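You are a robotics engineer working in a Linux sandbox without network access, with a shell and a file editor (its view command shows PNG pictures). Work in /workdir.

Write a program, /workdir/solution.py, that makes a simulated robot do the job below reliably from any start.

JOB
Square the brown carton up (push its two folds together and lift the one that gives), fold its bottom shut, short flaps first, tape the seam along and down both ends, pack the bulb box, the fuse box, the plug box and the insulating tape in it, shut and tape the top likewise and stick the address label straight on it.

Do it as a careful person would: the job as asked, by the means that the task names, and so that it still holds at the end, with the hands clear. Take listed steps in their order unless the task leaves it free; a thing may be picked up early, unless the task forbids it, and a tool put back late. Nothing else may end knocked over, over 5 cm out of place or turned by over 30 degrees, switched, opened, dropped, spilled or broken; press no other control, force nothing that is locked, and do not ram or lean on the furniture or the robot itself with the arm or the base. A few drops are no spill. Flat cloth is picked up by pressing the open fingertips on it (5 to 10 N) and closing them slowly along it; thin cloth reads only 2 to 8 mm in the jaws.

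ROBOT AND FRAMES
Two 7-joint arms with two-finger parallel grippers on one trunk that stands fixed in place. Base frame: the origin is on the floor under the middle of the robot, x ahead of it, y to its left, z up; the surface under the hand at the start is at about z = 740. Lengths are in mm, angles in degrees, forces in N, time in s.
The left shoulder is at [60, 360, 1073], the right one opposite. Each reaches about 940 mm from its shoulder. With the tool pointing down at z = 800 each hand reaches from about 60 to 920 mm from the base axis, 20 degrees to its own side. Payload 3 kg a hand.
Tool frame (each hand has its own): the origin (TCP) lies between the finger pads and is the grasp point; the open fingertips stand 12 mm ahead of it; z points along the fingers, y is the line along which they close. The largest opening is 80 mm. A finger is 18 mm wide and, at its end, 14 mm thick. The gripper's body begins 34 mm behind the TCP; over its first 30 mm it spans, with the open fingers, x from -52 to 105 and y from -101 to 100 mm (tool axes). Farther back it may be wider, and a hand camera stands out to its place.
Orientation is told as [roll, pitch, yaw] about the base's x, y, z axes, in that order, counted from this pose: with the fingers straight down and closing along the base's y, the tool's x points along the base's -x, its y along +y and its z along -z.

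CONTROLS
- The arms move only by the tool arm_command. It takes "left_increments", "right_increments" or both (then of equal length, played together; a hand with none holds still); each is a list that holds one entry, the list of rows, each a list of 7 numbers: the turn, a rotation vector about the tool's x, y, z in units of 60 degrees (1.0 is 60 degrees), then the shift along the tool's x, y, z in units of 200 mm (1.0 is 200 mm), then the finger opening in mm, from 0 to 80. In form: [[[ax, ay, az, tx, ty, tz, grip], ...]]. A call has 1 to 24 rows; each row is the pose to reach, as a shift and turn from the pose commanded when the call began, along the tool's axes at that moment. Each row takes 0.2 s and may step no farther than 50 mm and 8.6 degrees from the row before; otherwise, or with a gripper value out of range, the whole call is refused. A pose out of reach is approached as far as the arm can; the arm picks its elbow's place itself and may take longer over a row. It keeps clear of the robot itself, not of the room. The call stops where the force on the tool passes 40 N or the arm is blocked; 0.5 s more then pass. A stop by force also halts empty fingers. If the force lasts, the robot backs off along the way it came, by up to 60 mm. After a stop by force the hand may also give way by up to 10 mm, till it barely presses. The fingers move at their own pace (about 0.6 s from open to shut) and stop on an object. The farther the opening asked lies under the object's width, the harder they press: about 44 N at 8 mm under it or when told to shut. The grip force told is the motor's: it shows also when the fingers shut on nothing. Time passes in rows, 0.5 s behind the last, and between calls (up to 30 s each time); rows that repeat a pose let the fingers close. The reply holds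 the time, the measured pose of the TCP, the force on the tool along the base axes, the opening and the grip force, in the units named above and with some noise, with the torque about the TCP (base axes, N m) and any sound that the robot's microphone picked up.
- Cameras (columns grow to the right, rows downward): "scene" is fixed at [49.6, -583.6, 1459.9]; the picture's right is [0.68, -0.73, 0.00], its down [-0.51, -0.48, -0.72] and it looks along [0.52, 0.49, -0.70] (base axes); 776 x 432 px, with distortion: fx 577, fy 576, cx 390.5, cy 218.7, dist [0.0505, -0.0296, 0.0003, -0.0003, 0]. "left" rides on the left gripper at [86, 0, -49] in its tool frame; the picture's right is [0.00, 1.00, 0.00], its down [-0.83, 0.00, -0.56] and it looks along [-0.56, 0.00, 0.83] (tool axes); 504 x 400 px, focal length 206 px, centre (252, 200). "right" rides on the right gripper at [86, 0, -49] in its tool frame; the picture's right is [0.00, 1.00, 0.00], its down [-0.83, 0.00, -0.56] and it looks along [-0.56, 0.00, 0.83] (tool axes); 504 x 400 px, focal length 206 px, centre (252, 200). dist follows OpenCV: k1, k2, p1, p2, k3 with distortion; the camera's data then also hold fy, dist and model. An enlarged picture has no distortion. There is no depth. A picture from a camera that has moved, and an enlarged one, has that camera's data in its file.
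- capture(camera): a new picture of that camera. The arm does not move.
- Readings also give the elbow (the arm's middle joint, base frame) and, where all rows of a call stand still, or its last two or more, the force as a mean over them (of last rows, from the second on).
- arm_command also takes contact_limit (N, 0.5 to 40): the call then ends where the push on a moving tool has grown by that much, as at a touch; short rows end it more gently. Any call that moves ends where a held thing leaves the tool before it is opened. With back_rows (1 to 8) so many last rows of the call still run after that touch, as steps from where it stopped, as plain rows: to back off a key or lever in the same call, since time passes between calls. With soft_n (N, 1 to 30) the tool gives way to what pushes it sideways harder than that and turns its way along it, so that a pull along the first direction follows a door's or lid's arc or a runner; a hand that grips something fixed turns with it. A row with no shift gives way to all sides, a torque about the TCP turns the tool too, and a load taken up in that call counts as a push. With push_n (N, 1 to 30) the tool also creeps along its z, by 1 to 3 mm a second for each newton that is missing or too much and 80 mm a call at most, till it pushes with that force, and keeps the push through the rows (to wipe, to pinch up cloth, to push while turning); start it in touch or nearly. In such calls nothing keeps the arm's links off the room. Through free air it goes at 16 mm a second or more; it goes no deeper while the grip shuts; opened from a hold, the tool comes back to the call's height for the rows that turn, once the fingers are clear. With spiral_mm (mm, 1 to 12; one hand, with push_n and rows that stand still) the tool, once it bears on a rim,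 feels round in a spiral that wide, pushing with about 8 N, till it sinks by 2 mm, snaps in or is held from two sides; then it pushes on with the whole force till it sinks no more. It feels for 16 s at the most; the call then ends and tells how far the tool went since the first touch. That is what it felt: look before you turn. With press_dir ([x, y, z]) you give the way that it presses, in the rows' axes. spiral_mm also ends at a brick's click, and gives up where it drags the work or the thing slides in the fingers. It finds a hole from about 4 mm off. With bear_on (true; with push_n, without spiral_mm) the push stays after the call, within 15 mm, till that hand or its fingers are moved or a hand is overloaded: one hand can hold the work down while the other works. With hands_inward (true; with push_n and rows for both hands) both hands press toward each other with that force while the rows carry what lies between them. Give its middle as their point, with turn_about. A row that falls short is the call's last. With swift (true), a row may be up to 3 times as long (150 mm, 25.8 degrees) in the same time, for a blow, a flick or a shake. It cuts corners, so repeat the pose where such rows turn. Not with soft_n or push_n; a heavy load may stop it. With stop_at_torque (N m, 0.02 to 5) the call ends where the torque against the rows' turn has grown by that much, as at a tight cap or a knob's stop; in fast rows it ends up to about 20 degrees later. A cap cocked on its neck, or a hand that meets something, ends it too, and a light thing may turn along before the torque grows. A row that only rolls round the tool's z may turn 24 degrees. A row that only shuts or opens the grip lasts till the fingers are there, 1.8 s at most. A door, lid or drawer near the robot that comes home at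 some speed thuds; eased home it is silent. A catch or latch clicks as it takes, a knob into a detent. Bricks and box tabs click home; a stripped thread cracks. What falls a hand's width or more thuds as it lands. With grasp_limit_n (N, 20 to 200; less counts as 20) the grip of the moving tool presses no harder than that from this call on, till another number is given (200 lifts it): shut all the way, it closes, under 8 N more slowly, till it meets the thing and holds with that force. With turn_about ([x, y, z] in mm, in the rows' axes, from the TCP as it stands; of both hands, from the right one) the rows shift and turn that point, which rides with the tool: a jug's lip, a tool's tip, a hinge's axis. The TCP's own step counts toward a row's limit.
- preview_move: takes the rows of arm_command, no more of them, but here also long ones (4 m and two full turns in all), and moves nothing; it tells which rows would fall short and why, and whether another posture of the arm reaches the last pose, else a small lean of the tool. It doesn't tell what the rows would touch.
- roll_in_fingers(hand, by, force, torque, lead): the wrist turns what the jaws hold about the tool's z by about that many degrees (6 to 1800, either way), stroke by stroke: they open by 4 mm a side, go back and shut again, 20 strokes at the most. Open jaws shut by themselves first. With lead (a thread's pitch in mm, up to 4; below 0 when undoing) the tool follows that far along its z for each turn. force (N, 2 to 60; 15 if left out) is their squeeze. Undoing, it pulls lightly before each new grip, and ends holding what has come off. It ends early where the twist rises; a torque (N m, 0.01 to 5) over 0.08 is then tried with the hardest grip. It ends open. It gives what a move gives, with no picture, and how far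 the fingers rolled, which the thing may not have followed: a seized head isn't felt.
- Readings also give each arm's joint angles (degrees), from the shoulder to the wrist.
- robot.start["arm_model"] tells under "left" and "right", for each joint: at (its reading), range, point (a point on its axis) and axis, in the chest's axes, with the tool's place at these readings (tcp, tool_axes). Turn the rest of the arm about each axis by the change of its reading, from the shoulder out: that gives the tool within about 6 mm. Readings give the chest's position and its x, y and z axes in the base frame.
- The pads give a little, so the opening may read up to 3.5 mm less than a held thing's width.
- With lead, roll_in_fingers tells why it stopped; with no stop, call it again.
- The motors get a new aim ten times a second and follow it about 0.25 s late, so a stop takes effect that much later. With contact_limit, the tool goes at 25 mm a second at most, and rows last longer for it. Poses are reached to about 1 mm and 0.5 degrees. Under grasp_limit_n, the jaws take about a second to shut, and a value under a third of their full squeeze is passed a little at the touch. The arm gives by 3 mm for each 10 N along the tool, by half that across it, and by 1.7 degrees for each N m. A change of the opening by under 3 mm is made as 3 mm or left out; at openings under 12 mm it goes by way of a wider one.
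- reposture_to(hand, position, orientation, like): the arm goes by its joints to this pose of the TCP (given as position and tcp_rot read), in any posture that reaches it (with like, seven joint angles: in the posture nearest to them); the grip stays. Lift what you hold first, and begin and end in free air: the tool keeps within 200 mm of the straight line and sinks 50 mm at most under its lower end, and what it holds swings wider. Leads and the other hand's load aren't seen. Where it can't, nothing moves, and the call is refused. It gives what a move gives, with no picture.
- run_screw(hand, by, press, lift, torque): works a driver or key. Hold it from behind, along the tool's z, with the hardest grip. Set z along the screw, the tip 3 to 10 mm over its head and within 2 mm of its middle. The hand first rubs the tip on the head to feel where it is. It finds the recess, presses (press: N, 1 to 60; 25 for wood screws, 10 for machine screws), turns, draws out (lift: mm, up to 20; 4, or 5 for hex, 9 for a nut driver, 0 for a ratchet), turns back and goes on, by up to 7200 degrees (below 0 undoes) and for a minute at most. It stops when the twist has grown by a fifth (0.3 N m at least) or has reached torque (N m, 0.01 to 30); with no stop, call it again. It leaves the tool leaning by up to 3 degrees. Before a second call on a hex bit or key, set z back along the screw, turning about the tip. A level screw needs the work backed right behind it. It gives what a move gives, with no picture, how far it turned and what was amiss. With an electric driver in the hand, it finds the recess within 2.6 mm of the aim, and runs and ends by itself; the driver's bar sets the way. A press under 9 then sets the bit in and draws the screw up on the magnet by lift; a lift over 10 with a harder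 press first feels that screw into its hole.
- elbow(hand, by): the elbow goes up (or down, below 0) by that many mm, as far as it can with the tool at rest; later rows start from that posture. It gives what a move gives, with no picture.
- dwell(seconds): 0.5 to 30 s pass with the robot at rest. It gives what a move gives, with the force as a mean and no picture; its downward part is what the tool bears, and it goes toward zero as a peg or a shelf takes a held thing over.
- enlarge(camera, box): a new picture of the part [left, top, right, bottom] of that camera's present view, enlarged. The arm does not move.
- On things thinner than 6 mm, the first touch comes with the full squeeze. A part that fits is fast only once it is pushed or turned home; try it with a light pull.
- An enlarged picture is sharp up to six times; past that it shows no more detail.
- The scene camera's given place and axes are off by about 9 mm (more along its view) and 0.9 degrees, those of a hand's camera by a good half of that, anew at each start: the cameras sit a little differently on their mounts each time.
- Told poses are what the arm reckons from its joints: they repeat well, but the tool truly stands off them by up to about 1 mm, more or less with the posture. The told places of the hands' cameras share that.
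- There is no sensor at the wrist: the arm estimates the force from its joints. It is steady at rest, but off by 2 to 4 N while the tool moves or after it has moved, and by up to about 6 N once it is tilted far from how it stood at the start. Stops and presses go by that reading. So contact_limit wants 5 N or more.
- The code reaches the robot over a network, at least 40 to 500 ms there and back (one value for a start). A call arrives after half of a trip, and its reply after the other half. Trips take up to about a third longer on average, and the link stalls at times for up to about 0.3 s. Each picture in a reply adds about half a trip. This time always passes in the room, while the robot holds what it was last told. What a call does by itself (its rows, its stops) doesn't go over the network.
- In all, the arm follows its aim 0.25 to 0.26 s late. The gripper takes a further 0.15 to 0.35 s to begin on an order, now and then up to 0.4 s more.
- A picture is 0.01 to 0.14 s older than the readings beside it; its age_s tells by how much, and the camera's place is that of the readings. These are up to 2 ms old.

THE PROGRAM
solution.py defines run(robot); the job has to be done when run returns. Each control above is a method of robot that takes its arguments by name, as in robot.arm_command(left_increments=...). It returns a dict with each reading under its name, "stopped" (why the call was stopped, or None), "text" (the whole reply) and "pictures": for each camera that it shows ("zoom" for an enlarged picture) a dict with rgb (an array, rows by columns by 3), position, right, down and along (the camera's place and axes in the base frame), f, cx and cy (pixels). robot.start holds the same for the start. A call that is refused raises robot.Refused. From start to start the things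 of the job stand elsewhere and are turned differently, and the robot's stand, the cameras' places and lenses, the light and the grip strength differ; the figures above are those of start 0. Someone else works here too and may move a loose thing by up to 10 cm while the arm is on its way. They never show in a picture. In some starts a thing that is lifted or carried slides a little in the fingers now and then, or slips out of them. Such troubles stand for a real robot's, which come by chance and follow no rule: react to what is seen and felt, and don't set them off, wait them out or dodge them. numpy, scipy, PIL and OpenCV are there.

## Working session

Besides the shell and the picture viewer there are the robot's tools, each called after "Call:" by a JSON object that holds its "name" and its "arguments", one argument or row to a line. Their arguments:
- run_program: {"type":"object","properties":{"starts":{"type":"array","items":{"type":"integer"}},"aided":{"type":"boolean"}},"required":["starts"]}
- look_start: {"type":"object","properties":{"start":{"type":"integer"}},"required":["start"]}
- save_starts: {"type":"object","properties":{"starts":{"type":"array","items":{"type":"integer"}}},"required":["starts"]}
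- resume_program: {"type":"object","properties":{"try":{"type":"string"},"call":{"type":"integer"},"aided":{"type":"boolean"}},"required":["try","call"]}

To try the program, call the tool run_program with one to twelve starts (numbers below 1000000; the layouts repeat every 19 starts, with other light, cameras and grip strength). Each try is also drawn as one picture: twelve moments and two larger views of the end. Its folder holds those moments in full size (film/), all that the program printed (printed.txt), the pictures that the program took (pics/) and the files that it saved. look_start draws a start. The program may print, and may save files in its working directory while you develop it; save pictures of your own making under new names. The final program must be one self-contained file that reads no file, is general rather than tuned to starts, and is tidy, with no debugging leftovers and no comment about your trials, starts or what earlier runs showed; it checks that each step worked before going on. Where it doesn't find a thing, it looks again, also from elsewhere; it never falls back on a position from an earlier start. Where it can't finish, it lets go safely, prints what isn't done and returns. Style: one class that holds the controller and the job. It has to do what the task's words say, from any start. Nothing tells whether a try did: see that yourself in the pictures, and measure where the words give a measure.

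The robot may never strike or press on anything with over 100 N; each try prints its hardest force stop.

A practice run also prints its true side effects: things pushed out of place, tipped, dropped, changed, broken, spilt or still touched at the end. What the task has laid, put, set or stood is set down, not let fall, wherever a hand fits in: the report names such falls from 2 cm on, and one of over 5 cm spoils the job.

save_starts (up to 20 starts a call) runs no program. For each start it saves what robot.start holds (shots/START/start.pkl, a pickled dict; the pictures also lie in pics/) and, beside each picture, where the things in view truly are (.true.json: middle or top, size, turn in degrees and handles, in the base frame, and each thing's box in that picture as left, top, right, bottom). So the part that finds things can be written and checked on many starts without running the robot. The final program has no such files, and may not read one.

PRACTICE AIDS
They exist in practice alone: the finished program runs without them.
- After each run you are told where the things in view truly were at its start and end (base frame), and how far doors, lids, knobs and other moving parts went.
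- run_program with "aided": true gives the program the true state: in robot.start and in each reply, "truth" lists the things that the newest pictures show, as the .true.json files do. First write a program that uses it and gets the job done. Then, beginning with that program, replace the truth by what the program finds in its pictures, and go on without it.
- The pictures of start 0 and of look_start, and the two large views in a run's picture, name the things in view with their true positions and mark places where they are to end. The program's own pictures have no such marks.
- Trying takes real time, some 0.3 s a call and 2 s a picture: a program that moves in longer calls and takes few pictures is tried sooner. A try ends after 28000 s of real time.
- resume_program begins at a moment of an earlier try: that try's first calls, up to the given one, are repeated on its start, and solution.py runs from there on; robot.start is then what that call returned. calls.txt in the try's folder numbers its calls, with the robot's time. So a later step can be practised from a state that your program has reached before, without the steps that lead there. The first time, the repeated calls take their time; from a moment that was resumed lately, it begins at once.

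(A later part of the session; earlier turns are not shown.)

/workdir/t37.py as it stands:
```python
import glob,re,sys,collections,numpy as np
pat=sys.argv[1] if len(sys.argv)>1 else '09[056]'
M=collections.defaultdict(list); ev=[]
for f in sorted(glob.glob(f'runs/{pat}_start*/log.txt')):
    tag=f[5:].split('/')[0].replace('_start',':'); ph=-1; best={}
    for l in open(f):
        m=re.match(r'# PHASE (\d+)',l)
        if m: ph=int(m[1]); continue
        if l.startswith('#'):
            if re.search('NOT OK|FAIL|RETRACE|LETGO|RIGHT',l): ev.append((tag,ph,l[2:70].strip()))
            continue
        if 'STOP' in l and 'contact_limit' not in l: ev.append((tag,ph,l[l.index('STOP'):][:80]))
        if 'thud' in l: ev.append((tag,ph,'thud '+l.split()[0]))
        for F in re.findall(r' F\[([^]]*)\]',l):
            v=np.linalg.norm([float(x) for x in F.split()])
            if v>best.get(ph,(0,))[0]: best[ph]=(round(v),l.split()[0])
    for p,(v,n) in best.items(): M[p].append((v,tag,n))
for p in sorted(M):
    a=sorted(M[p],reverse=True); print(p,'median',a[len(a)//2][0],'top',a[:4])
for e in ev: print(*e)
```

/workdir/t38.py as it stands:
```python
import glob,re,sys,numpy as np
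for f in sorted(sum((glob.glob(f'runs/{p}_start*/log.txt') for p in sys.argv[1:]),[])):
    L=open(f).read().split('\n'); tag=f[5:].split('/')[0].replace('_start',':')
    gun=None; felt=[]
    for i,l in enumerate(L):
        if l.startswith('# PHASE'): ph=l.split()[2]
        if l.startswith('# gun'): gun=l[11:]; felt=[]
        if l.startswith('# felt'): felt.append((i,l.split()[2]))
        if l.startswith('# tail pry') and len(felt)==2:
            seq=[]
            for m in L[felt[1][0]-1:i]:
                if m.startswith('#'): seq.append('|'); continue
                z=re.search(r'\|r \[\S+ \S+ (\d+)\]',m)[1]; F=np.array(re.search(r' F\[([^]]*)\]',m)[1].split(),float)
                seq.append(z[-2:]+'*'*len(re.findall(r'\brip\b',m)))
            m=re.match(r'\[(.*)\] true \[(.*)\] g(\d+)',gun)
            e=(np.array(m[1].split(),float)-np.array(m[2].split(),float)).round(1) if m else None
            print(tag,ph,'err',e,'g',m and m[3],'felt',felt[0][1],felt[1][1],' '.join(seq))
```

Call:
{"name": "run_program", "arguments": {
  "starts": [120,121,122,123,124,125,126,127,128,129],
  "aided": true
}}

```text
start 120: the program ran to its end; ended at 1340 s after 637 calls; force stops 0; side effects: none; picture: runs/105_start120/film.png
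truly, at the start (base frame, mm): bulb box middle [397.0, 98.0, 760.0], turned 47.0 degrees; brown carton inside top [343.0, -87.0, 818.0], turned -94.0 degrees; fuse box middle [360.0, 204.0, 752.0], turned 7.0 degrees; plug box middle [449.0, 197.0, 760.0], turned 91.0 degrees; insulating tape middle [556.0, 58.0, 749.0], turned -54.0 degrees; address label middle [544.0, 194.0, 815.0], turned -80.0 degrees; label feeder middle [570.0, 199.0, 777.0], turned -80.0 degrees; brown carton back top flap middle [464.0, -247.0, 751.0], turned to 0.0 degrees (shut 90.0, open 0.0); brown carton right top flap middle [458.0, -282.0, 744.0], turned to -0.0 degrees (shut 90.0, open 0.0); box file middle [813.0, 165.0, 890.0], turned -88.0 degrees; brown carton back wall middle [376.0, -240.0, 751.0], turned to 178.0 degrees (shut 90.0, open 0.0); brown carton front top flap middle [476.0, -97.0, 742.0], turned to 0.0 degrees (shut 90.0, open 0.0); brown carton right wall middle [373.0, -275.0, 744.0], turned to 2.0 degrees (shut 90.0, open 0.0); carton leaflet middle [786.0, -145.0, 873.0], turned -94.0 degrees; brown carton left top flap middle [474.0, -62.0, 748.0], turned to 0.0 degrees (shut 90.0, open 0.0); red tape gun middle [503.0, -487.0, 769.0], turned 8.0 degrees
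truly, at the end (base frame, mm): brown carton middle [545.0, -249.0, 792.0], turned -140.0 degrees; bulb box middle [473.0, -167.0, 764.0], turned -50.0 degrees; brown carton inside top [495.0, -190.0, 748.0], turned -140.0 degrees; fuse box middle [470.0, -163.0, 796.0], turned 129.0 degrees; plug box middle [523.0, -225.0, 763.0], turned 41.0 degrees; insulating tape middle [521.0, -223.0, 793.0], turned -169.0 degrees; address label middle [473.0, -163.0, 845.0], turned -50.0 degrees; red tape gun middle [512.0, -483.0, 769.0], turned 9.0 degrees; brown carton right top flap middle [437.0, -237.0, 839.0], turned to 90.0 degrees (shut 90.0, open 0.0)
truly, parts that move: brown carton back top flap turns from 90 (shut) to 0 (open) degrees: 0 at the start, -88 to 90.3 on the way, 90.3 at the end; brown carton right top flap turns from 90 (shut) to 0 (open) degrees: -0 at the start, -0 to 148.4 on the way, 90 at the end; brown carton back wall turns from 90 (shut) to 0 (open) degrees: 178 at the start, 46.3 to 178 on the way, 91.3 at the end; brown carton front top flap turns from 90 (shut) to 0 (open) degrees: 0 at the start, -88.3 to 90.3 on the way, 90.2 at the end; brown carton right wall turns from 90 (shut) to 0 (open) degrees: 2 at the start, 2 to 133.7 on the way, 88.7 at the end; brown carton left top flap turns from 90 (shut) to 0 (open) degrees: 0 at the start, 0 to 147.4 on the way, 90 at the end; brown carton back bottom flap turns from 90 (shut) to 0 (open) degrees: 0 at the start, -0.2 to 90.3 on the way, 90 at the end; brown carton right bottom flap turns from 90 (shut) to 0 (open) degrees: -0 at the start, -0 to 148.8 on the way, 89.7 at the end

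start 121: the program ran to its end; ended at 1286 s after 660 calls; force stops 0; side effects: none; picture: runs/105_start121/film.png
truly, at the start (base frame, mm): brown carton middle [385.0, -107.0, 742.0], turned -79.0 degrees; bulb box middle [327.0, 94.0, 760.0], turned 59.0 degrees; brown carton inside top [341.0, -116.0, 819.0], turned -79.0 degrees; fuse box middle [331.0, 236.0, 752.0], turned 39.0 degrees; plug box middle [452.0, 228.0, 760.0], turned -172.0 degrees; insulating tape middle [424.0, 134.0, 749.0], turned 46.0 degrees; address label middle [574.0, 203.0, 815.0], turned -83.0 degrees; carton leaflet middle [757.0, -188.0, 873.0], turned -94.0 degrees; brown carton back top flap middle [502.0, -236.0, 751.0], turned to 0.0 degrees (shut 90.0, open 0.0); label feeder middle [600.0, 206.0, 777.0], turned -83.0 degrees; brown carton back wall middle [414.0, -254.0, 751.0], turned to 178.0 degrees (shut 90.0, open 0.0); box file middle [813.0, 165.0, 890.0], turned -88.0 degrees; brown carton front top flap middle [472.0, -89.0, 742.0], turned to 0.0 degrees (shut 90.0, open 0.0); red tape gun middle [451.0, -428.0, 769.0], turned 19.0 degrees; brown carton left top flap middle [462.0, -56.0, 748.0], turned to 0.0 degrees (shut 90.0, open 0.0); brown carton left wall middle [378.0, -72.0, 748.0], turned to 2.0 degrees (shut 90.0, open 0.0)
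truly, at the end (base frame, mm): brown carton middle [425.0, -129.0, 792.0], turned 40.0 degrees; bulb box middle [492.0, -207.0, 764.0], turned 132.0 degrees; fuse box middle [493.0, -208.0, 796.0], turned -47.0 degrees; plug box middle [444.0, -153.0, 763.0], turned -141.0 degrees; insulating tape middle [449.0, -158.0, 793.0], turned -153.0 degrees; address label middle [458.0, -156.0, 845.0], turned -50.0 degrees; red tape gun middle [457.0, -422.0, 769.0], turned 17.0 degrees; brown carton left top flap middle [418.0, -234.0, 839.0], turned to 90.0 degrees (shut 90.0, open 0.0)
truly, parts that move: brown carton back top flap turns from 90 (shut) to 0 (open) degrees: 0 at the start, -87.5 to 90.3 on the way, 90.3 at the end; brown carton back wall turns from 90 (shut) to 0 (open) degrees: 178 at the start, 45.7 to 178 on the way, 91 at the end; brown carton front top flap turns from 90 (shut) to 0 (open) degrees: 0 at the start, -87.3 to 90.3 on the way, 90.3 at the end; brown carton left top flap turns from 90 (shut) to 0 (open) degrees: 0 at the start, 0 to 146.8 on the way, 90 at the end; brown carton left wall turns from 90 (shut) to 0 (open) degrees: 2 at the start, 2 to 134.3 on the way, 89 at the end; brown carton back bottom flap turns from 90 (shut) to 0 (open) degrees: 0 at the start, -0.1 to 90.3 on the way, 90 at the end; brown carton front bottom flap turns from 90 (shut) to 0 (open) degrees: 0 at the start, 0 to 90.3 on the way, 90 at the end; brown carton right top flap turns from 90 (shut) to 0 (open) degrees: -0 at the start, -0 to 146.9 on the way, 90 at the end

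start 122: the program ran to its end; ended at 1500 s after 755 calls; force stops 0; side effects: none; picture: runs/105_start122/film.png
truly, at the start (base frame, mm): brown carton middle [521.0, -150.0, 742.0], turned -77.0 degrees; bulb box middle [446.0, 64.0, 760.0], turned -59.0 degrees; brown carton inside top [478.0, -160.0, 818.0], turned -77.0 degrees; fuse box middle [413.0, 178.0, 752.0], turned -68.0 degrees; plug box middle [539.0, 159.0, 760.0], turned 160.0 degrees; insulating tape middle [549.0, 32.0, 749.0], turned -160.0 degrees; address label middle [661.0, 60.0, 815.0], turned -80.0 degrees; brown carton left wall middle [513.0, -116.0, 748.0], turned to 2.0 degrees (shut 90.0, open 0.0); brown carton front bottom flap middle [435.0, -170.0, 742.0], turned to 0.0 degrees (shut 90.0, open 0.0); brown carton left bottom flap middle [430.0, -135.0, 748.0], turned to 0.0 degrees (shut 90.0, open 0.0); brown carton back wall middle [556.0, -296.0, 751.0], turned to 178.0 degrees (shut 90.0, open 0.0); brown carton back bottom flap middle [469.0, -316.0, 751.0], turned to 0.0 degrees (shut 90.0, open 0.0); brown carton left top flap middle [596.0, -96.0, 748.0], turned to 0.0 degrees (shut 90.0, open 0.0); brown carton front top flap middle [607.0, -129.0, 742.0], turned to 0.0 degrees (shut 90.0, open 0.0); label feeder middle [686.0, 65.0, 777.0], turned -80.0 degrees; brown carton back top flap middle [642.0, -275.0, 751.0], turned to 0.0 degrees (shut 90.0, open 0.0)
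truly, at the end (base frame, mm): brown carton middle [522.0, -94.0, 792.0], turned 30.0 degrees; bulb box middle [579.0, -187.0, 764.0], turned -60.0 degrees; fuse box middle [577.0, -185.0, 796.0], turned -60.0 degrees; plug box middle [540.0, -117.0, 763.0], turned 29.0 degrees; insulating tape middle [542.0, -123.0, 793.0], turned -36.0 degrees; address label middle [547.0, -127.0, 845.0], turned -61.0 degrees; red tape gun middle [565.0, -524.0, 769.0], turned 13.0 degrees
truly, parts that move: brown carton left wall turns from 90 (shut) to 0 (open) degrees: 2 at the start, 2 to 134.1 on the way, 87.9 at the end; brown carton front bottom flap turns from 90 (shut) to 0 (open) degrees: 0 at the start, 0 to 90.3 on the way, 90 at the end; brown carton left bottom flap turns from 90 (shut) to 0 (open) degrees: 0 at the start, 0 to 149.1 on the way, 89.7 at the end; brown carton back wall turns from 90 (shut) to 0 (open) degrees: 178 at the start, 45.9 to 178 on the way, 92.1 at the end; brown carton back bottom flap turns from 90 (shut) to 0 (open) degrees: 0 at the start, 0 to 90.3 on the way, 90 at the end; brown carton left top flap turns from 90 (shut) to 0 (open) degrees: 0 at the start, 0 to 148.3 on the way, 90 at the end; brown carton front top flap turns from 90 (shut) to 0 (open) degrees: 0 at the start, -87.7 to 90.3 on the way, 90.3 at the end; brown carton back top flap turns from 90 (shut) to 0 (open) degrees: 0 at the start, -88.4 to 90.3 on the way, 90.2 at the end
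Trouble: stopped in row 5 (right hand): the held thing left the tool; the commanded pose is now the measured one
Trouble: stopped in row 7 (right hand): the held thing left the tool; the commanded pose is now the measured one
Trouble: stopped (right hand): the held thing left the tool; the commanded pose is now the measured one

start 123: the program ran to its end; ended at 1514 s after 751 calls; force stops 3, the hardest at 48 N; side effects: none; picture: runs/105_start123/film.png
truly, at the start (base frame, mm): brown carton middle [461.0, -103.0, 742.0], turned -90.0 degrees; bulb box middle [444.0, 76.0, 760.0], turned 78.0 degrees; brown carton inside top [416.0, -104.0, 818.0], turned -90.0 degrees; fuse box middle [318.0, 143.0, 752.0], turned -169.0 degrees; plug box middle [469.0, 197.0, 760.0], turned 178.0 degrees; insulating tape middle [554.0, 91.0, 749.0], turned -35.0 degrees; address label middle [571.0, 205.0, 815.0], turned -86.0 degrees; label feeder middle [597.0, 207.0, 777.0], turned -86.0 degrees; box file middle [813.0, 165.0, 890.0], turned -88.0 degrees; brown carton back top flap middle [551.0, -253.0, 751.0], turned to 0.0 degrees (shut 90.0, open 0.0); brown carton back wall middle [462.0, -253.0, 751.0], turned to 178.0 degrees (shut 90.0, open 0.0); carton leaflet middle [793.0, -189.0, 873.0], turned -83.0 degrees; brown carton front top flap middle [550.0, -103.0, 742.0], turned to 0.0 degrees (shut 90.0, open 0.0); brown carton left top flap middle [546.0, -68.0, 748.0], turned to 0.0 degrees (shut 90.0, open 0.0); brown carton left wall middle [461.0, -68.0, 748.0], turned to 2.0 degrees (shut 90.0, open 0.0); brown carton back bottom flap middle [373.0, -254.0, 751.0], turned to 0.0 degrees (shut 90.0, open 0.0)
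truly, at the end (base frame, mm): brown carton middle [439.0, -147.0, 792.0], turned 40.0 degrees; bulb box middle [511.0, -229.0, 764.0], turned 130.0 degrees; brown carton inside top [488.0, -206.0, 748.0], turned 40.0 degrees; fuse box middle [511.0, -229.0, 796.0], turned -50.0 degrees; plug box middle [463.0, -167.0, 763.0], turned 39.0 degrees; insulating tape middle [454.0, -174.0, 793.0], turned 24.0 degrees; address label middle [472.0, -174.0, 845.0], turned -51.0 degrees; red tape gun middle [482.0, -468.0, 769.0], turned 11.0 degrees; brown carton left top flap middle [432.0, -251.0, 839.0], turned to 90.0 degrees (shut 90.0, open 0.0); brown carton left wall middle [404.0, -277.0, 792.0], turned to 88.4 degrees (shut 90.0, open 0.0)
truly, parts that move: brown carton back top flap turns from 90 (shut) to 0 (open) degrees: 0 at the start, -88.2 to 90.3 on the way, 90.3 at the end; brown carton back wall turns from 90 (shut) to 0 (open) degrees: 178 at the start, 45.7 to 178 on the way, 91.6 at the end; brown carton front top flap turns from 90 (shut) to 0 (open) degrees: 0 at the start, -87.6 to 90.3 on the way, 90.3 at the end; brown carton left top flap turns from 90 (shut) to 0 (open) degrees: 0 at the start, -0.1 to 148.4 on the way, 90 at the end; brown carton left wall turns from 90 (shut) to 0 (open) degrees: 2 at the start, 2 to 134.3 on the way, 88.4 at the end; brown carton back bottom flap turns from 90 (shut) to 0 (open) degrees: 0 at the start, -0.1 to 90.4 on the way, 90 at the end; brown carton front bottom flap turns from 90 (shut) to 0 (open) degrees: 0 at the start, 0 to 90.3 on the way, 90 at the end; brown carton left bottom flap turns from 90 (shut) to 0 (open) degrees: 0 at the start, 0 to 149.2 on the way, 89.7 at the end
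Backing off: stopped in row 4 (right hand): the force on the tool passed its limit at 40 N (the readings are from after the stop); the commanded pose is now the measured one
Backing off: stopped in row 4 (right hand): the force on the tool passed its limit at 46 N (the readings are from after the stop); the commanded pose is now the measured one
Backing off: stopped in row 4 (right hand): the force on the tool passed its limit at 48 N (the readings are from after the stop); the commanded pose is now the measured one
Trouble: stopped (right hand): the held thing left the tool; the commanded pose is now the measured one

start 124: the program ran to its end; ended at 1387 s after 629 calls; force stops 0; side effects: none; picture: runs/105_start124/film.png
truly, at the start (base frame, mm): brown carton middle [612.0, -171.0, 742.0], turned -101.0 degrees; bulb box middle [487.0, 34.0, 760.0], turned 12.0 degrees; brown carton inside top [568.0, -163.0, 818.0], turned -101.0 degrees; fuse box middle [443.0, 124.0, 752.0], turned -75.0 degrees; plug box middle [573.0, 118.0, 760.0], turned -128.0 degrees; insulating tape middle [587.0, 5.0, 749.0], turned 146.0 degrees; address label middle [708.0, 75.0, 815.0], turned -90.0 degrees; brown carton back wall middle [583.0, -318.0, 751.0], turned to 178.0 degrees (shut 90.0, open 0.0); brown carton back top flap middle [670.0, -336.0, 751.0], turned to 0.0 degrees (shut 90.0, open 0.0); brown carton right wall middle [576.0, -353.0, 744.0], turned to 2.0 degrees (shut 90.0, open 0.0); brown carton front top flap middle [699.0, -188.0, 742.0], turned to 0.0 degrees (shut 90.0, open 0.0); brown carton right top flap middle [660.0, -369.0, 744.0], turned to -0.0 degrees (shut 90.0, open 0.0); brown carton left wall middle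 [619.0, -137.0, 748.0], turned to 2.0 degrees (shut 90.0, open 0.0); brown carton left top flap middle [702.0, -153.0, 748.0], turned to 0.0 degrees (shut 90.0, open 0.0); brown carton back bottom flap middle [496.0, -301.0, 751.0], turned to 0.0 degrees (shut 90.0, open 0.0); brown carton front bottom flap middle [525.0, -154.0, 742.0], turned to 0.0 degrees (shut 90.0, open 0.0)
truly, at the end (base frame, mm): brown carton middle [525.0, -123.0, 792.0], turned 30.0 degrees; bulb box middle [581.0, -217.0, 764.0], turned -60.0 degrees; brown carton inside top [563.0, -190.0, 748.0], turned 30.0 degrees; fuse box middle [583.0, -219.0, 796.0], turned -60.0 degrees; plug box middle [543.0, -150.0, 763.0], turned 30.0 degrees; insulating tape middle [544.0, -151.0, 793.0], turned -69.0 degrees; address label middle [551.0, -155.0, 845.0], turned -60.0 degrees
truly, parts that move: brown carton back wall turns from 90 (shut) to 0 (open) degrees: 178 at the start, 46.3 to 178 on the way, 91.9 at the end; brown carton back top flap turns from 90 (shut) to 0 (open) degrees: 0 at the start, -88.2 to 90.3 on the way, 90.2 at the end; brown carton right wall turns from 90 (shut) to 0 (open) degrees: 2 at the start, 2 to 133.7 on the way, 88.1 at the end; brown carton front top flap turns from 90 (shut) to 0 (open) degrees: 0 at the start, -87 to 90.3 on the way, 90.3 at the end; brown carton right top flap turns from 90 (shut) to 0 (open) degrees: -0 at the start, -0 to 146.5 on the way, 90 at the end; brown carton left wall turns from 90 (shut) to 0 (open) degrees: 2 at the start, 2 to 133.7 on the way, 88.1 at the end; brown carton left top flap turns from 90 (shut) to 0 (open) degrees: 0 at the start, 0 to 146.9 on the way, 90 at the end; brown carton back bottom flap turns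 from 90 (shut) to 0 (open) degrees: 0 at the start, -0.3 to 90.3 on the way, 90 at the end

start 125: the program ran to its end; ended at 1437 s after 677 calls; force stops 0; side effects: none; picture: runs/105_start125/film.png
truly, at the start (base frame, mm): brown carton middle [573.0, -191.0, 742.0], turned -86.0 degrees; bulb box middle [369.0, -106.0, 760.0], turned -29.0 degrees; brown carton inside top [528.0, -194.0, 818.0], turned -86.0 degrees; fuse box middle [417.0, 44.0, 752.0], turned 91.0 degrees; plug box middle [513.0, 85.0, 760.0], turned -19.0 degrees; insulating tape middle [502.0, -21.0, 749.0], turned -123.0 degrees; address label middle [614.0, 72.0, 815.0], turned -85.0 degrees; label feeder middle [640.0, 74.0, 777.0], turned -85.0 degrees; brown carton back bottom flap middle [495.0, -347.0, 751.0], turned to 0.0 degrees (shut 90.0, open 0.0); brown carton right bottom flap middle [501.0, -381.0, 744.0], turned to -0.0 degrees (shut 90.0, open 0.0); brown carton front bottom flap middle [484.0, -197.0, 742.0], turned to 0.0 degrees (shut 90.0, open 0.0); brown carton left bottom flap middle [485.0, -162.0, 748.0], turned to 0.0 degrees (shut 90.0, open 0.0); brown carton back wall middle [584.0, -340.0, 751.0], turned to 178.0 degrees (shut 90.0, open 0.0); brown carton right wall middle [586.0, -375.0, 744.0], turned to 2.0 degrees (shut 90.0, open 0.0); brown carton left wall middle [570.0, -156.0, 748.0], turned to 2.0 degrees (shut 90.0, open 0.0); box file middle [863.0, 65.0, 890.0], turned -88.0 degrees
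truly, at the end (base frame, mm): brown carton middle [486.0, -189.0, 792.0], turned 30.0 degrees; bulb box middle [540.0, -277.0, 764.0], turned 120.0 degrees; brown carton inside top [524.0, -256.0, 748.0], turned 30.0 degrees; fuse box middle [542.0, -281.0, 796.0], turned 120.0 degrees; plug box middle [502.0, -213.0, 763.0], turned -151.0 degrees; insulating tape middle [504.0, -217.0, 793.0], turned 90.0 degrees; address label middle [515.0, -221.0, 845.0], turned -60.0 degrees; brown carton left top flap middle [462.0, -291.0, 839.0], turned to 90.0 degrees (shut 90.0, open 0.0); red tape gun middle [524.0, -580.0, 769.0], turned 13.0 degrees; brown carton left wall middle [429.0, -311.0, 792.0], turned to 88.4 degrees (shut 90.0, open 0.0)
truly, parts that move: brown carton back bottom flap turns from 90 (shut) to 0 (open) degrees: 0 at the start, -0.2 to 90.4 on the way, 90 at the end; brown carton right bottom flap turns from 90 (shut) to 0 (open) degrees: -0 at the start, -0.1 to 149.6 on the way, 89.7 at the end; brown carton front bottom flap turns from 90 (shut) to 0 (open) degrees: 0 at the start, 0 to 90.3 on the way, 90 at the end; brown carton left bottom flap turns from 90 (shut) to 0 (open) degrees: 0 at the start, 0 to 147.3 on the way, 89.7 at the end; brown carton back wall turns from 90 (shut) to 0 (open) degrees: 178 at the start, 46.1 to 178 on the way, 91.6 at the end; brown carton right wall turns from 90 (shut) to 0 (open) degrees: 2 at the start, 2 to 133.9 on the way, 88.4 at the end; brown carton left wall turns from 90 (shut) to 0 (open) degrees: 2 at the start, 2 to 133.9 on the way, 88.4 at the end; brown carton back top flap turns from 90 (shut) to 0 (open) degrees: 0 at the start, -87.7 to 90.3 on the way, 90.2 at the end

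start 126: the program ran to its end; ended at 1295 s after 637 calls; force stops 0; side effects: none; picture: runs/105_start126/film.png
truly, at the start (base frame, mm): bulb box middle [297.0, 30.0, 760.0], turned -114.0 degrees; brown carton inside top [381.0, -178.0, 818.0], turned -104.0 degrees; fuse box middle [392.0, 141.0, 752.0], turned 32.0 degrees; plug box middle [387.0, 53.0, 760.0], turned 161.0 degrees; insulating tape middle [622.0, -60.0, 749.0], turned -52.0 degrees; address label middle [575.0, 74.0, 815.0], turned -79.0 degrees; box file middle [813.0, 65.0, 890.0], turned -88.0 degrees; label feeder middle [601.0, 79.0, 777.0], turned -79.0 degrees; brown carton back top flap middle [475.0, -355.0, 751.0], turned to 0.0 degrees (shut 90.0, open 0.0); brown carton front top flap middle [511.0, -210.0, 742.0], turned to 0.0 degrees (shut 90.0, open 0.0); brown carton back wall middle [389.0, -334.0, 751.0], turned to 178.0 degrees (shut 90.0, open 0.0); brown carton left top flap middle [515.0, -175.0, 748.0], turned to 0.0 degrees (shut 90.0, open 0.0); brown carton right top flap middle [463.0, -388.0, 744.0], turned to -0.0 degrees (shut 90.0, open 0.0); brown carton left wall middle [433.0, -154.0, 748.0], turned to 2.0 degrees (shut 90.0, open 0.0); brown carton right wall middle [380.0, -369.0, 744.0], turned to 2.0 degrees (shut 90.0, open 0.0); cabin door lever middle [971.0, 362.0, 1021.0], turned to -0.0 degrees (shut 0.0, open 40.0)
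truly, at the end (base frame, mm): brown carton middle [480.0, -188.0, 792.0], turned 30.0 degrees; bulb box middle [536.0, -279.0, 764.0], turned -59.0 degrees; brown carton inside top [519.0, -254.0, 748.0], turned 30.0 degrees; fuse box middle [537.0, -280.0, 796.0], turned 120.0 degrees; plug box middle [500.0, -215.0, 763.0], turned 30.0 degrees; insulating tape middle [501.0, -217.0, 793.0], turned -22.0 degrees; address label middle [508.0, -219.0, 845.0], turned -60.0 degrees; red tape gun middle [517.0, -549.0, 769.0], turned 28.0 degrees; brown carton left top flap middle [457.0, -289.0, 839.0], turned to 90.0 degrees (shut 90.0, open 0.0); brown carton left wall middle [424.0, -309.0, 792.0], turned to 88.0 degrees (shut 90.0, open 0.0)
truly, parts that move: brown carton back top flap turns from 90 (shut) to 0 (open) degrees: 0 at the start, -88.3 to 90.3 on the way, 90.2 at the end; brown carton front top flap turns from 90 (shut) to 0 (open) degrees: 0 at the start, -88 to 90.3 on the way, 90.3 at the end; brown carton back wall turns from 90 (shut) to 0 (open) degrees: 178 at the start, 46.3 to 178 on the way, 92 at the end; brown carton left top flap turns from 90 (shut) to 0 (open) degrees: 0 at the start, 0 to 147.8 on the way, 90 at the end; brown carton right top flap turns from 90 (shut) to 0 (open) degrees: -0 at the start, -0 to 146.3 on the way, 90 at the end; brown carton left wall turns from 90 (shut) to 0 (open) degrees: 2 at the start, 2 to 133.7 on the way, 88 at the end; brown carton right wall turns from 90 (shut) to 0 (open) degrees: 2 at the start, 2 to 133.7 on the way, 88 at the end; cabin door lever turns from 0 (shut) to 40 (open) degrees: -0 at the start, -0 to -0 on the way, -0 at the end

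start 127: the program ran to its end; ended at 1472 s after 694 calls; force stops 1, the hardest at 49 N; side effects: none; picture: runs/105_start127/film.png
truly, at the start (base frame, mm): brown carton middle [621.0, -154.0, 742.0], turned -91.0 degrees; bulb box middle [577.0, 95.0, 760.0], turned 3.0 degrees; brown carton inside top [576.0, -153.0, 818.0], turned -91.0 degrees; fuse box middle [505.0, 190.0, 752.0], turned -87.0 degrees; plug box middle [640.0, 180.0, 760.0], turned -59.0 degrees; insulating tape middle [575.0, 22.0, 749.0], turned -105.0 degrees; address label middle [738.0, 99.0, 815.0], turned -82.0 degrees; brown carton back bottom flap middle [530.0, -302.0, 751.0], turned to 0.0 degrees (shut 90.0, open 0.0); brown carton back wall middle [618.0, -304.0, 751.0], turned to 178.0 degrees (shut 90.0, open 0.0); brown carton right bottom flap middle [533.0, -337.0, 744.0], turned to -0.0 degrees (shut 90.0, open 0.0); brown carton front bottom flap middle [532.0, -152.0, 742.0], turned to 0.0 degrees (shut 90.0, open 0.0); brown carton left bottom flap middle [537.0, -117.0, 748.0], turned to 0.0 degrees (shut 90.0, open 0.0); brown carton right wall middle [618.0, -339.0, 744.0], turned to 2.0 degrees (shut 90.0, open 0.0); label feeder middle [764.0, 103.0, 777.0], turned -82.0 degrees; brown carton left wall middle [622.0, -119.0, 748.0], turned to 2.0 degrees (shut 90.0, open 0.0); brown carton back top flap middle [707.0, -305.0, 751.0], turned to 0.0 degrees (shut 90.0, open 0.0)
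truly, at the end (base frame, mm): brown carton middle [538.0, -63.0, 792.0], turned 30.0 degrees; bulb box middle [596.0, -152.0, 764.0], turned -60.0 degrees; brown carton inside top [576.0, -130.0, 748.0], turned 30.0 degrees; fuse box middle [598.0, -157.0, 796.0], turned -149.0 degrees; plug box middle [561.0, -93.0, 763.0], turned 30.0 degrees; insulating tape middle [562.0, -96.0, 793.0], turned 72.0 degrees; address label middle [567.0, -95.0, 845.0], turned -60.0 degrees
truly, parts that move: brown carton back bottom flap turns from 90 (shut) to 0 (open) degrees: 0 at the start, -1.1 to 90.3 on the way, 90 at the end; brown carton back wall turns from 90 (shut) to 0 (open) degrees: 178 at the start, 45.8 to 178 on the way, 92.5 at the end; brown carton right bottom flap turns from 90 (shut) to 0 (open) degrees: -0 at the start, -0.1 to 149.1 on the way, 89.7 at the end; brown carton front bottom flap turns from 90 (shut) to 0 (open) degrees: 0 at the start, 0 to 90.3 on the way, 90 at the end; brown carton left bottom flap turns from 90 (shut) to 0 (open) degrees: 0 at the start, 0 to 146.5 on the way, 89.7 at the end; brown carton right wall turns from 90 (shut) to 0 (open) degrees: 2 at the start, 2 to 134.2 on the way, 87.5 at the end; brown carton left wall turns from 90 (shut) to 0 (open) degrees: 2 at the start, 2 to 134.2 on the way, 87.5 at the end; brown carton back top flap turns from 90 (shut) to 0 (open) degrees: 0 at the start, -88.8 to 90.4 on the way, 90.2 at the end
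Backing off: stopped in row 4 (right hand): the force on the tool passed its limit at 49 N (the readings are from after the stop); the commanded pose is now the measured one

start 128: the program ran to its end; ended at 1737 s after 820 calls; force stops 1, the hardest at 51 N; side effects: none; picture: runs/105_start128/film.png
truly, at the start (base frame, mm): bulb box middle [343.0, 160.0, 760.0], turned -4.0 degrees; brown carton inside top [520.0, 24.0, 818.0], turned 177.0 degrees; fuse box middle [312.0, 276.0, 752.0], turned -47.0 degrees; plug box middle [444.0, 294.0, 760.0], turned -137.0 degrees; insulating tape middle [453.0, 160.0, 749.0], turned 90.0 degrees; address label middle [558.0, 225.0, 815.0], turned -90.0 degrees; brown carton left wall middle [553.0, -23.0, 748.0], turned to 2.0 degrees (shut 90.0, open 0.0); brown carton left top flap middle [548.0, -108.0, 748.0], turned to 0.0 degrees (shut 90.0, open 0.0); brown carton front top flap middle [513.0, -109.0, 742.0], turned to 0.0 degrees (shut 90.0, open 0.0); brown carton back wall middle [368.0, -12.0, 751.0], turned to 178.0 degrees (shut 90.0, open 0.0); brown carton left bottom flap middle [557.0, 62.0, 748.0], turned to 0.0 degrees (shut 90.0, open 0.0); brown carton back top flap middle [363.0, -101.0, 751.0], turned to 0.0 degrees (shut 90.0, open 0.0); brown carton front bottom flap middle [523.0, 68.0, 742.0], turned to 0.0 degrees (shut 90.0, open 0.0); label feeder middle [584.0, 225.0, 777.0], turned -90.0 degrees; brown carton back bottom flap middle [373.0, 76.0, 751.0], turned to 0.0 degrees (shut 90.0, open 0.0); brown carton right top flap middle [328.0, -95.0, 744.0], turned to -0.0 degrees (shut 90.0, open 0.0)
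truly, at the end (base frame, mm): brown carton middle [444.0, -110.0, 792.0], turned 51.0 degrees; bulb box middle [529.0, -176.0, 764.0], turned -40.0 degrees; brown carton inside top [503.0, -159.0, 748.0], turned 51.0 degrees; fuse box middle [533.0, -180.0, 796.0], turned 140.0 degrees; plug box middle [475.0, -131.0, 763.0], turned 50.0 degrees; insulating tape middle [476.0, -133.0, 793.0], turned -133.0 degrees; address label middle [479.0, -132.0, 845.0], turned -39.0 degrees; red tape gun middle [460.0, -423.0, 769.0], turned 8.0 degrees
truly, parts that move: brown carton left wall turns from 90 (shut) to 0 (open) degrees: 2 at the start, 2 to 133.8 on the way, 87.4 at the end; brown carton left top flap turns from 90 (shut) to 0 (open) degrees: 0 at the start, 0 to 148.9 on the way, 90.2 at the end; brown carton front top flap turns from 90 (shut) to 0 (open) degrees: 0 at the start, -87.5 to 90.3 on the way, 90.3 at the end; brown carton back wall turns from 90 (shut) to 0 (open) degrees: 178 at the start, 46.2 to 178 on the way, 92.6 at the end; brown carton left bottom flap turns from 90 (shut) to 0 (open) degrees: 0 at the start, 0 to 149 on the way, 89.7 at the end; brown carton back top flap turns from 90 (shut) to 0 (open) degrees: 0 at the start, -88.3 to 90.3 on the way, 90.2 at the end; brown carton front bottom flap turns from 90 (shut) to 0 (open) degrees: 0 at the start, 0 to 90.3 on the way, 90 at the end; brown carton back bottom flap turns from 90 (shut) to 0 (open) degrees: 0 at the start, -0.2 to 90.4 on the way, 90 at the end
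Trouble: stopped in row 10 (right hand): the held thing left the tool; the commanded pose is now the measured one
Trouble: stopped in row 10 (right hand): the force on the tool passed its limit at 51 N (the readings are from after the stop); the commanded pose is now the measured one

start 129: the program ran to its end; ended at 1634 s after 761 calls; force stops 0; side effects: none; picture: runs/105_start129/film.png
truly, at the start (base frame, mm): bulb box middle [330.0, 7.0, 760.0], turned -36.0 degrees; brown carton inside top [383.0, -186.0, 818.0], turned -83.0 degrees; fuse box middle [395.0, 105.0, 752.0], turned -99.0 degrees; plug box middle [560.0, 116.0, 760.0], turned -168.0 degrees; insulating tape middle [430.0, 17.0, 749.0], turned 88.0 degrees; address label middle [575.0, -6.0, 815.0], turned -111.0 degrees; box file middle [813.0, 65.0, 890.0], turned -88.0 degrees; brown carton back wall middle [445.0, -329.0, 751.0], turned to 178.0 degrees (shut 90.0, open 0.0); brown carton back top flap middle [533.0, -319.0, 751.0], turned to 0.0 degrees (shut 90.0, open 0.0); label feeder middle [599.0, -15.0, 777.0], turned -111.0 degrees; brown carton right wall middle [449.0, -364.0, 744.0], turned to 2.0 degrees (shut 90.0, open 0.0); brown carton front top flap middle [515.0, -170.0, 742.0], turned to 0.0 degrees (shut 90.0, open 0.0); brown carton back bottom flap middle [356.0, -340.0, 751.0], turned to 0.0 degrees (shut 90.0, open 0.0); brown carton left wall middle [423.0, -145.0, 748.0], turned to 2.0 degrees (shut 90.0, open 0.0); brown carton left top flap middle [507.0, -135.0, 748.0], turned to 0.0 degrees (shut 90.0, open 0.0); brown carton right bottom flap middle [364.0, -374.0, 744.0], turned to -0.0 degrees (shut 90.0, open 0.0)
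truly, at the end (base frame, mm): brown carton middle [466.0, -193.0, 792.0], turned 30.0 degrees; bulb box middle [523.0, -284.0, 764.0], turned -60.0 degrees; fuse box middle [525.0, -288.0, 796.0], turned -60.0 degrees; plug box middle [486.0, -218.0, 763.0], turned 29.0 degrees; insulating tape middle [486.0, -220.0, 793.0], turned -90.0 degrees; address label middle [494.0, -224.0, 845.0], turned -60.0 degrees; brown carton left top flap middle [442.0, -294.0, 839.0], turned to 90.0 degrees (shut 90.0, open 0.0); red tape gun middle [524.0, -574.0, 769.0], turned 11.0 degrees; brown carton left wall middle [410.0, -314.0, 792.0], turned to 88.5 degrees (shut 90.0, open 0.0); brown carton back top flap middle [527.0, -291.0, 843.0], turned to 90.2 degrees (shut 90.0, open 0.0)
truly, parts that move: brown carton back wall turns from 90 (shut) to 0 (open) degrees: 178 at the start, 45.8 to 178 on the way, 91.5 at the end; brown carton back top flap turns from 90 (shut) to 0 (open) degrees: 0 at the start, -88.3 to 90.3 on the way, 90.2 at the end; brown carton right wall turns from 90 (shut) to 0 (open) degrees: 2 at the start, 2 to 134.2 on the way, 88.5 at the end; brown carton front top flap turns from 90 (shut) to 0 (open) degrees: 0 at the start, -86.9 to 90.3 on the way, 90.3 at the end; brown carton back bottom flap turns from 90 (shut) to 0 (open) degrees: 0 at the start, -0.4 to 90.3 on the way, 90 at the end; brown carton left wall turns from 90 (shut) to 0 (open) degrees: 2 at the start, 2 to 134.2 on the way, 88.5 at the end; brown carton left top flap turns from 90 (shut) to 0 (open) degrees: 0 at the start, 0 to 147.5 on the way, 90 at the end; brown carton right bottom flap turns from 90 (shut) to 0 (open) degrees: -0 at the start, -0 to 149.4 on the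 way, 89.7 at the end
Trouble: stopped in row 3 (right hand): the held thing left the tool; the commanded pose is now the measured one
Trouble: stopped (right hand): the held thing left the tool; the commanded pose is now the measured one
```

```bash
cd /workdir && python3 t38.py 105 && python3 t37.py 105 2>&1 | cut -c1-260
```

```text
105:120 5 err [ 0.1  0.6 -1. ] g 25 felt 6 5 98* | 79* 61*
105:120 17 err [ 1.8  1.4 -0.7] g 25 felt 6 4 24* | 06 02* 84 80*
105:121 5 err [ 0.5  0.5 -0.3] g 36 felt 6 3 98* | 80* 61*
105:121 17 err [-2.8  1.5 -0.6] g 36 felt 9 5 26* | 08* 88*
105:122 5 err [ 1.6  0.4 -0.7] g 21 felt 4 5 98* | 80* 61*
105:122 17 err [ 0.5 -0.3 -0.2] g 21 felt 6 6 25* | 07* 88*
105:123 5 err [-1.9  1.8 -0.7] g 32 felt 8 6 99* | 80* 62*
105:123 17 err [ 1.8  0.8 -0.1] g 32 felt 6 3 24* | 06* 87*
105:124 5 err [-4.1  1.9 -1.3] g 24 felt 9 7 99* | 81* 62*
105:124 17 err [-3.1  0.  -0.3] g 24 felt 9 6 26* | 08* 89*
105:125 5 err [-2.2 -0.4 -0.7] g 44 felt 8 6 99* | 81* 62*
105:125 17 err [-0.6  0.6 -0.1] g 44 felt 7 7 25* | 07* 88*
105:126 5 err [ 0.2  0.3 -0.3] g 28 felt 6 5 98* | 80* 61*
105:126 17 err [-1.3  0.1 -0.7] g 27 felt 7 5 25* | 07 03* 84*
105:127 5 err [-4.1 -0.2  0. ] g 27 felt 9 7 00* | 81* 62 58*
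105:127 17 err [-3.9 -0.5 -0.4] g 27 felt 10 7 25* | 07* 89 85*
105:128 5 err [ 0.2 -0.3 -0.6] g 28 felt 6 5 98* | 80* 61 57*
105:128 17 err [ 0.4 -0.9 -0.3] g 29 felt 7 5 24* | 07* 87*
105:129 5 err [-0.6  0.7 -0.7] g 22 felt 6 4 98* | 80* 62*
105:129 17 err [-1.8  0.8  0.2] g 22 felt 8 5 25* | 07* 88 84*
0 median 4 top [(5, '105:127', '58'), (4, '105:129', '36'), (4, '105:128', '4'), (4, '105:125', '5')]
1 median 31 top [(33, '105:120', '80'), (32, '105:126', '81'), (32, '105:122', '80'), (31, '105:129', '79')]
2 median 12 top [(15, '105:121', '104'), (13, '105:123', '145'), (13, '105:122', '103'), (13, '105:120', '105')]
3 median 7 top [(9, '105:123', '160'), (8, '105:127', '133'), (7, '105:129', '118'), (7, '105:125', '118')]
4 median 9 top [(12, '105:123', '190'), (10, '105:129', '148'), (10, '105:125', '148'), (10, '105:121', '150')]
5 median 11 top [(12, '105:125', '199'), (12, '105:123', '239'), (12, '105:121', '197'), (12, '105:120', '193')]
6 median 6 top [(6, '105:129', '360')]
7 median 13 top [(25, '105:127', '278'), (17, '105:121', '266'), (15, '105:120', '262'), (14, '105:122', '257')]
8 median 18 top [(20, '105:122', '276'), (20, '105:121', '285'), (18, '105:129', '398'), (18, '105:127', '338')]
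9 median 7 top [(8, '105:129', '413'), (8, '105:123', '347'), (7, '105:126', '301'), (7, '105:125', '302')]
10 median 4 top [(6, '105:127', '368'), (5, '105:129', '431'), (5, '105:121', '321'), (4, '105:125', '326')]
11 median 4 top [(6, '105:127', '387'), (5, '105:121', '337'), (4, '105:129', '443'), (4, '105:124', '326')]
12 median 5 top [(17, '105:127', '412'), (7, '105:124', '351'), (6, '105:129', '469'), (5, '105:126', '357')]
13 median 4 top [(7, '105:127', '416'), (6, '105:121', '386'), (4, '105:125', '398'), (4, '105:124', '374')]
14 median 5 top [(6, '105:127', '437'), (5, '105:129', '506'), (5, '105:126', '388'), (5, '105:125', '428')]
15 median 7 top [(9, '105:129', '534'), (8, '105:128', '456'), (8, '105:124', '417'), (7, '105:127', '474')]
16 median 8 top [(11, '105:129', '566'), (11, '105:123', '558'), (10, '105:121', '469'), (9, '105:125', '486')]
17 median 12 top [(14, '105:129', '636'), (14, '105:127', '567'), (14, '105:123', '633'), (13, '105:121', '520')]
18 median 12 top [(15, '105:125', '665'), (14, '105:129', '742'), (14, '105:123', '732'), (13, '105:121', '649')]
20 median 2 top [(5, '105:127', '693'), (5, '105:124', '629'), (2, '105:129', '761'), (2, '105:128', '820')]
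105:122 13 STOP stopped in row 5 (right hand): the held thing left the tool; the commanded 
105:122 13 FAIL RuntimeError('stopped in row 5 (right hand): the held thing lef
105:122 13 LETGO ('right', 'insulating tape')
105:122 17 STOP stopped in row 7 (right hand): the held thing left the tool; the commanded 
105:122 17 FAIL RuntimeError('stopped in row 7 (right hand): the held thing lef
105:122 17 LETGO ('right', 'tape gun')
105:122 17 STOP stopped (right hand): the held thing left the tool; the commanded pose is n
105:122 17 thud 548
105:122 17 FAIL RuntimeError('stopped (right hand): the held thing left the too
105:122 17 LETGO ('right', 'tape gun')
105:123 1 STOP stopped in row 4 (right hand): the force on the tool passed its limit at 40
105:123 1 RETRACE
105:123 1 STOP stopped in row 4 (right hand): the force on the tool passed its limit at 46
105:123 1 RETRACE
105:123 1 STOP stopped in row 4 (right hand): the force on the tool passed its limit at 48
105:123 1 RETRACE
105:123 11 STOP stopped (right hand): the held thing left the tool; the commanded pose is n
105:123 11 thud 384
105:123 11 FAIL RuntimeError('stopped (right hand): the held thing left the too
105:123 11 LETGO ('right', 'fuse box')
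105:125 13 RETRACE
105:127 7 STOP stopped in row 4 (right hand): the force on the tool passed its limit at 49
105:127 7 RETRACE
105:127 7 NOT OK
105:128 17 STOP stopped in row 10 (right hand): the held thing left the tool; the commanded
105:128 17 thud 507
105:128 17 FAIL RuntimeError('stopped in row 10 (right hand): the held thing le
105:128 17 LETGO ('right', 'tape gun')
105:128 17 RIGHT 180
105:128 17 RIGHT 180
105:128 17 STOP stopped in row 10 (right hand): the force on the tool passed its limit at 5
105:128 17 FAIL RuntimeError('stopped in row 10 (right hand): the force on the
105:128 17 LETGO ('right', 'tape gun')
105:129 5 STOP stopped in row 3 (right hand): the held thing left the tool; the commanded 
105:129 5 thud 233
105:129 5 FAIL RuntimeError('stopped in row 3 (right hand): the held thing lef
105:129 5 LETGO ('right', 'tape gun')
105:129 6 RIGHT 180
105:129 6 RIGHT 180
105:129 6 STOP stopped (right hand): the held thing left the tool; the commanded pose is n
105:129 6 thud 306
105:129 6 FAIL RuntimeError('stopped (right hand): the held thing left the too
105:129 6 LETGO ('right', 'tape gun')
105:129 6 RIGHT 180
```

```bash
cd /workdir && python3 - <<'E'
L=open('runs/105_start123/log.txt').read().split('\n')
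on=False
import re
for l in L:
    if l.startswith('# PHASE'): on=l.split()[2]=='1'
    if on and (l.startswith('#') or '>>' in l or 'stopped' in l): print(l[:230])
E
sed -n 76,172p src/d_job.py
```

```text
# PHASE 1 squaring the carton
# station [492 -177 10]
64 arm_com t95  STOP stopped in row 4 (right hand): the force on the tool passed its limit at 40 N (the readings are from after the stop); the commanded pose is now the measured one |l [473 -66 763] [0 4 -90] F[0 1 3] T[-0.12 0.03
# RETRACE
# carton lying [460.2 -178.8 -90.2] moved [-1.2 0.1 -0.4] err [-1.8 0.2 -0.2] skew 88.0 [-0 0 0 0] ly0.81 ly0.81 W2/178/- F0/-/0/0 z742.0 tilt0
# station [492 -177 10]
78 arm_com t123  STOP stopped in row 4 (right hand): the force on the tool passed its limit at 46 N (the readings are from after the stop); the commanded pose is now the measured one |l [471 -66 764] [0 4 -90] F[-3 1 2] T[-0.06 -0
# RETRACE
# carton lying [461.1 -179 -90.4] moved [0.9 -0.2 -0.2] err [-1.4 0 -0.4] skew 88.0 [-0 0 0 0] ly0.86 ly0.86 W2/178/- F0/-/0/0 z742.0 tilt0
# station [492 -177 10]
92 arm_com t151  STOP stopped in row 4 (right hand): the force on the tool passed its limit at 48 N (the readings are from after the stop); the commanded pose is now the measured one |l [474 -66 764] [0 4 -90] F[-1 0 1] T[0.07 -0.
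# RETRACE
# carton lying [460.5 -179.2 -91.2] moved [-0.7 -0.3 -0.8] err [-1.5 -0.2 -0.2] skew 88.0 [-0 0 0 0] ly0.85 ly0.85 W2/178/- F0/-/0/0 z742.0 tilt0
# station [492 -177 10]
# carton lying [491.3 -177.9 -79.9] moved [-0.7 -0.9 0.1] err [-1.2 -0.4 0.1] skew 88.0 [-0 0 0 0] ly0.87 ly0.87 W2/178/- F0/-/0/0 z742.0 tilt0
# station [491.3 -177.9 10.1]
# carton lying [507.2 -259.7 -80.4] moved [3.5 -12.9 -0.6] err [-1.3 -0.2 -0.4] skew 3.1 [-10 -0 1 5] ly0.78 W87/93/87 F0/-0/0/0 z742.0 tilt0

    @staticmethod
    def fold_pose(hand, opened, lift, lean, force, slide):
        """The fingers' sides on one fold of the lying carton.  Its walls are opened by an angle, its long
        lower wall is lifted by another, and the corner that it stands on has slid so far to the right."""
        corner = vec(0, -35 - slide, TABLE + 3.2)
        folds = {'left': corner + 2 * HALF_LENGTH * vec(0, cos(lift), sin(lift)),
                 'right': corner + 2 * HALF_WIDTH * vec(0, -cos(opened - lift), sin(opened - lift))}
        axes = leaning(hand, lean[hand == 'right']) @ yawed(90 * SIDE[hand])
        squeeze = SIDE[hand] * unit(folds['right'] - folds['left']) * force / 2.75
        spot = vec(-8.7 - 3.3 * min(1, 1.3 * sin(min(opened, 90))), 0, 9.5 if hand == 'left' else 5)
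        return touching(folds[hand] + squeeze, axes, spot, 40)

    def squaring(self):
        """Push the two folds together and lift the one that gives, past square, for the card springs back."""
        def over(hand, height):
            return shifted(self.fold_pose(hand, 2, 0, (0, 0), -14, 0), height * UP)

        def away(hand, aside, height):
            return shifted(self.fold_pose(hand, 90, 11, (38, 0), -4, 145), vec(0, SIDE[hand] * aside, height))

        def arc(rows, step, wait=0):
            return both(self.fold_pose, rows, step=step, turn=4, wait=wait)

        return [both(over, [(140,), (16,)], step=25), both(over, [(0,)], step=4, hold=1),
                both(self.fold_pose, [(2, 0, (0, 0), 31, 0)], step=3),
                arc([(4, 0, (0, 0), 31, 0), (7, 0, (0, 0), 28, 0), (10, 0, (0, 0), 22, 0), (15, 1, (0, 0), 14, 0),
                     (20, 2, (0, 0), 8, 0)], 4),
                arc([(30, 5, (3, 0), 5, 10), (50, 12, (10, 0), 2, 40), (70, 22, (18, 0), 2, 70),
                     (90, 32, (26, 0), 1, 100), (110, 38, (35, 0), 1, 120), (120, 40, (40, 0), 1, 130),
                     (133, 47, (47, 7), 1, 130)], 8, 20),
                arc([(120, 40, (40, 0), 1, 130), (100, 28, (40, 0), 0, 140), (90, 20, (38, 0), 0, 145)], 8),
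                arc([(90, 11, (38, 0), 0, 145)], 5),
                both(away, [(0, 0), (16, 3)], step=4), both(away, [(30, 60), (45, 170)], step=20)]

    def dragging(self, start, end):
        """Slide the flat carton under the fingertips of both hands."""
        across = heading(90 - (start[2] + end[2]) / 2)
        flat = placed(self.shape_of('carton'), (0, 0, -90))

        def press(hand, place, height, apart, nearer):
            spot = np.clip(SIDE[hand] * apart * across + nearer * np.cross(UP, across), (-100, -160, 0), (100, 160, 0))
            spot += TABLE * UP
            top = 50 - 50 * ray_depths(spot + 50 * UP, spot + vec(20, 0, 0) * [[-1], [0], [1]], flat).min()
            return touching(place * (1, 1, 0) + yawed(place[2]) @ spot + (top + height) * UP,
                            yawed(-90 * SIDE[hand]) @ FINGERS_DOWN @ about(LEFT, 4), vec(0, 0, 12.5), 12)

        def legs(*spread):
            return [both(press, [(start, 130, *spread), (start, 15, *spread)]),
                    both(press, [(start, -3.5, *spread)], step=4, hold=1),
                    both(press, [(place, -3.5, *spread) for place in np.linspace(start, end, 7)], step=12),
                    both(press, [(end, 15, *spread)], step=6), both(press, [(end, 130, *spread)])]

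        return min((legs(apart, nearer) for apart in (140, 115) for nearer in (0, 55)), key=self.cost_of)

    def room_to_slide(self, starts, ends):
        """The flat carton's least gap from other things and from the desk's edge, on straight ways."""
        return np.minimum(self.room_on_way(self.rectangle(126, 187), starts, ends),
                          np.minimum(starts, ends)[..., 0] - self.desk - 50)

    def next_slide(self, here, goal):
        """Where to slide the flat carton first on a free way to the goal; None if there is no such way."""
        needed = min(self.room_to_slide(here, here) - 2, 6)
        if self.room_to_slide(here, goal) < needed:
            vias = (here + goal) / 2 + np.random.default_rng(3).normal(size=(400, 3)) * (45, 60, 25)
            vias = vias[self.room_to_slide(here, vias) > needed]
            rooms = self.room_to_slide(vias, goal)
            if not (rooms > needed).any():
                return None
            goal = vias[(np.minimum(rooms, 20) - 0.02 * np.abs(vias - goal).sum(1) - NO_GO * (rooms < needed)).argmax()]
        return here + (goal - here) / np.ceil(abs(goal[2] - here[2]) / 50 + 1e-6)

    def square_up(self):
        works = [self.squaring(), at_place(self.standing_up(ORIGIN, ORIGIN)[:2], (0, -70, 0))]
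        for _ in range(8):
            here = vec(*self.places['carton'][:2], wrap(self.places['carton'][2] + 90))

            def sliding(place):
                if np.abs(place - here).max() < 1:
                    return 0
                end = self.next_slide(here, place)
                return NO_GO if end is None else 8 + 5 * (np.abs(end - place).max() > 1)

            goal = self.station(self.rectangle(126, 187), 85, works, sliding, (8, -8))
            if np.abs(goal - here).max() < 1:
                break
            end = self.next_slide(here, goal)
            self.work(self.dragging(here, end), place=end - (0, 0, 90))
        else:
            raise RuntimeError('the flat carton does not slide')
        self.work(at_place(self.squaring(), here), place=here - 70 * heading(here[2] + 90) - (0, 0, 90), skew=0)
        if 12 < abs(self.skew) < 80:
            raise RuntimeError('the carton did not stay square')
        return abs(self.skew) < 12

    # ------------------------------------------------------------------ turning the carton
```

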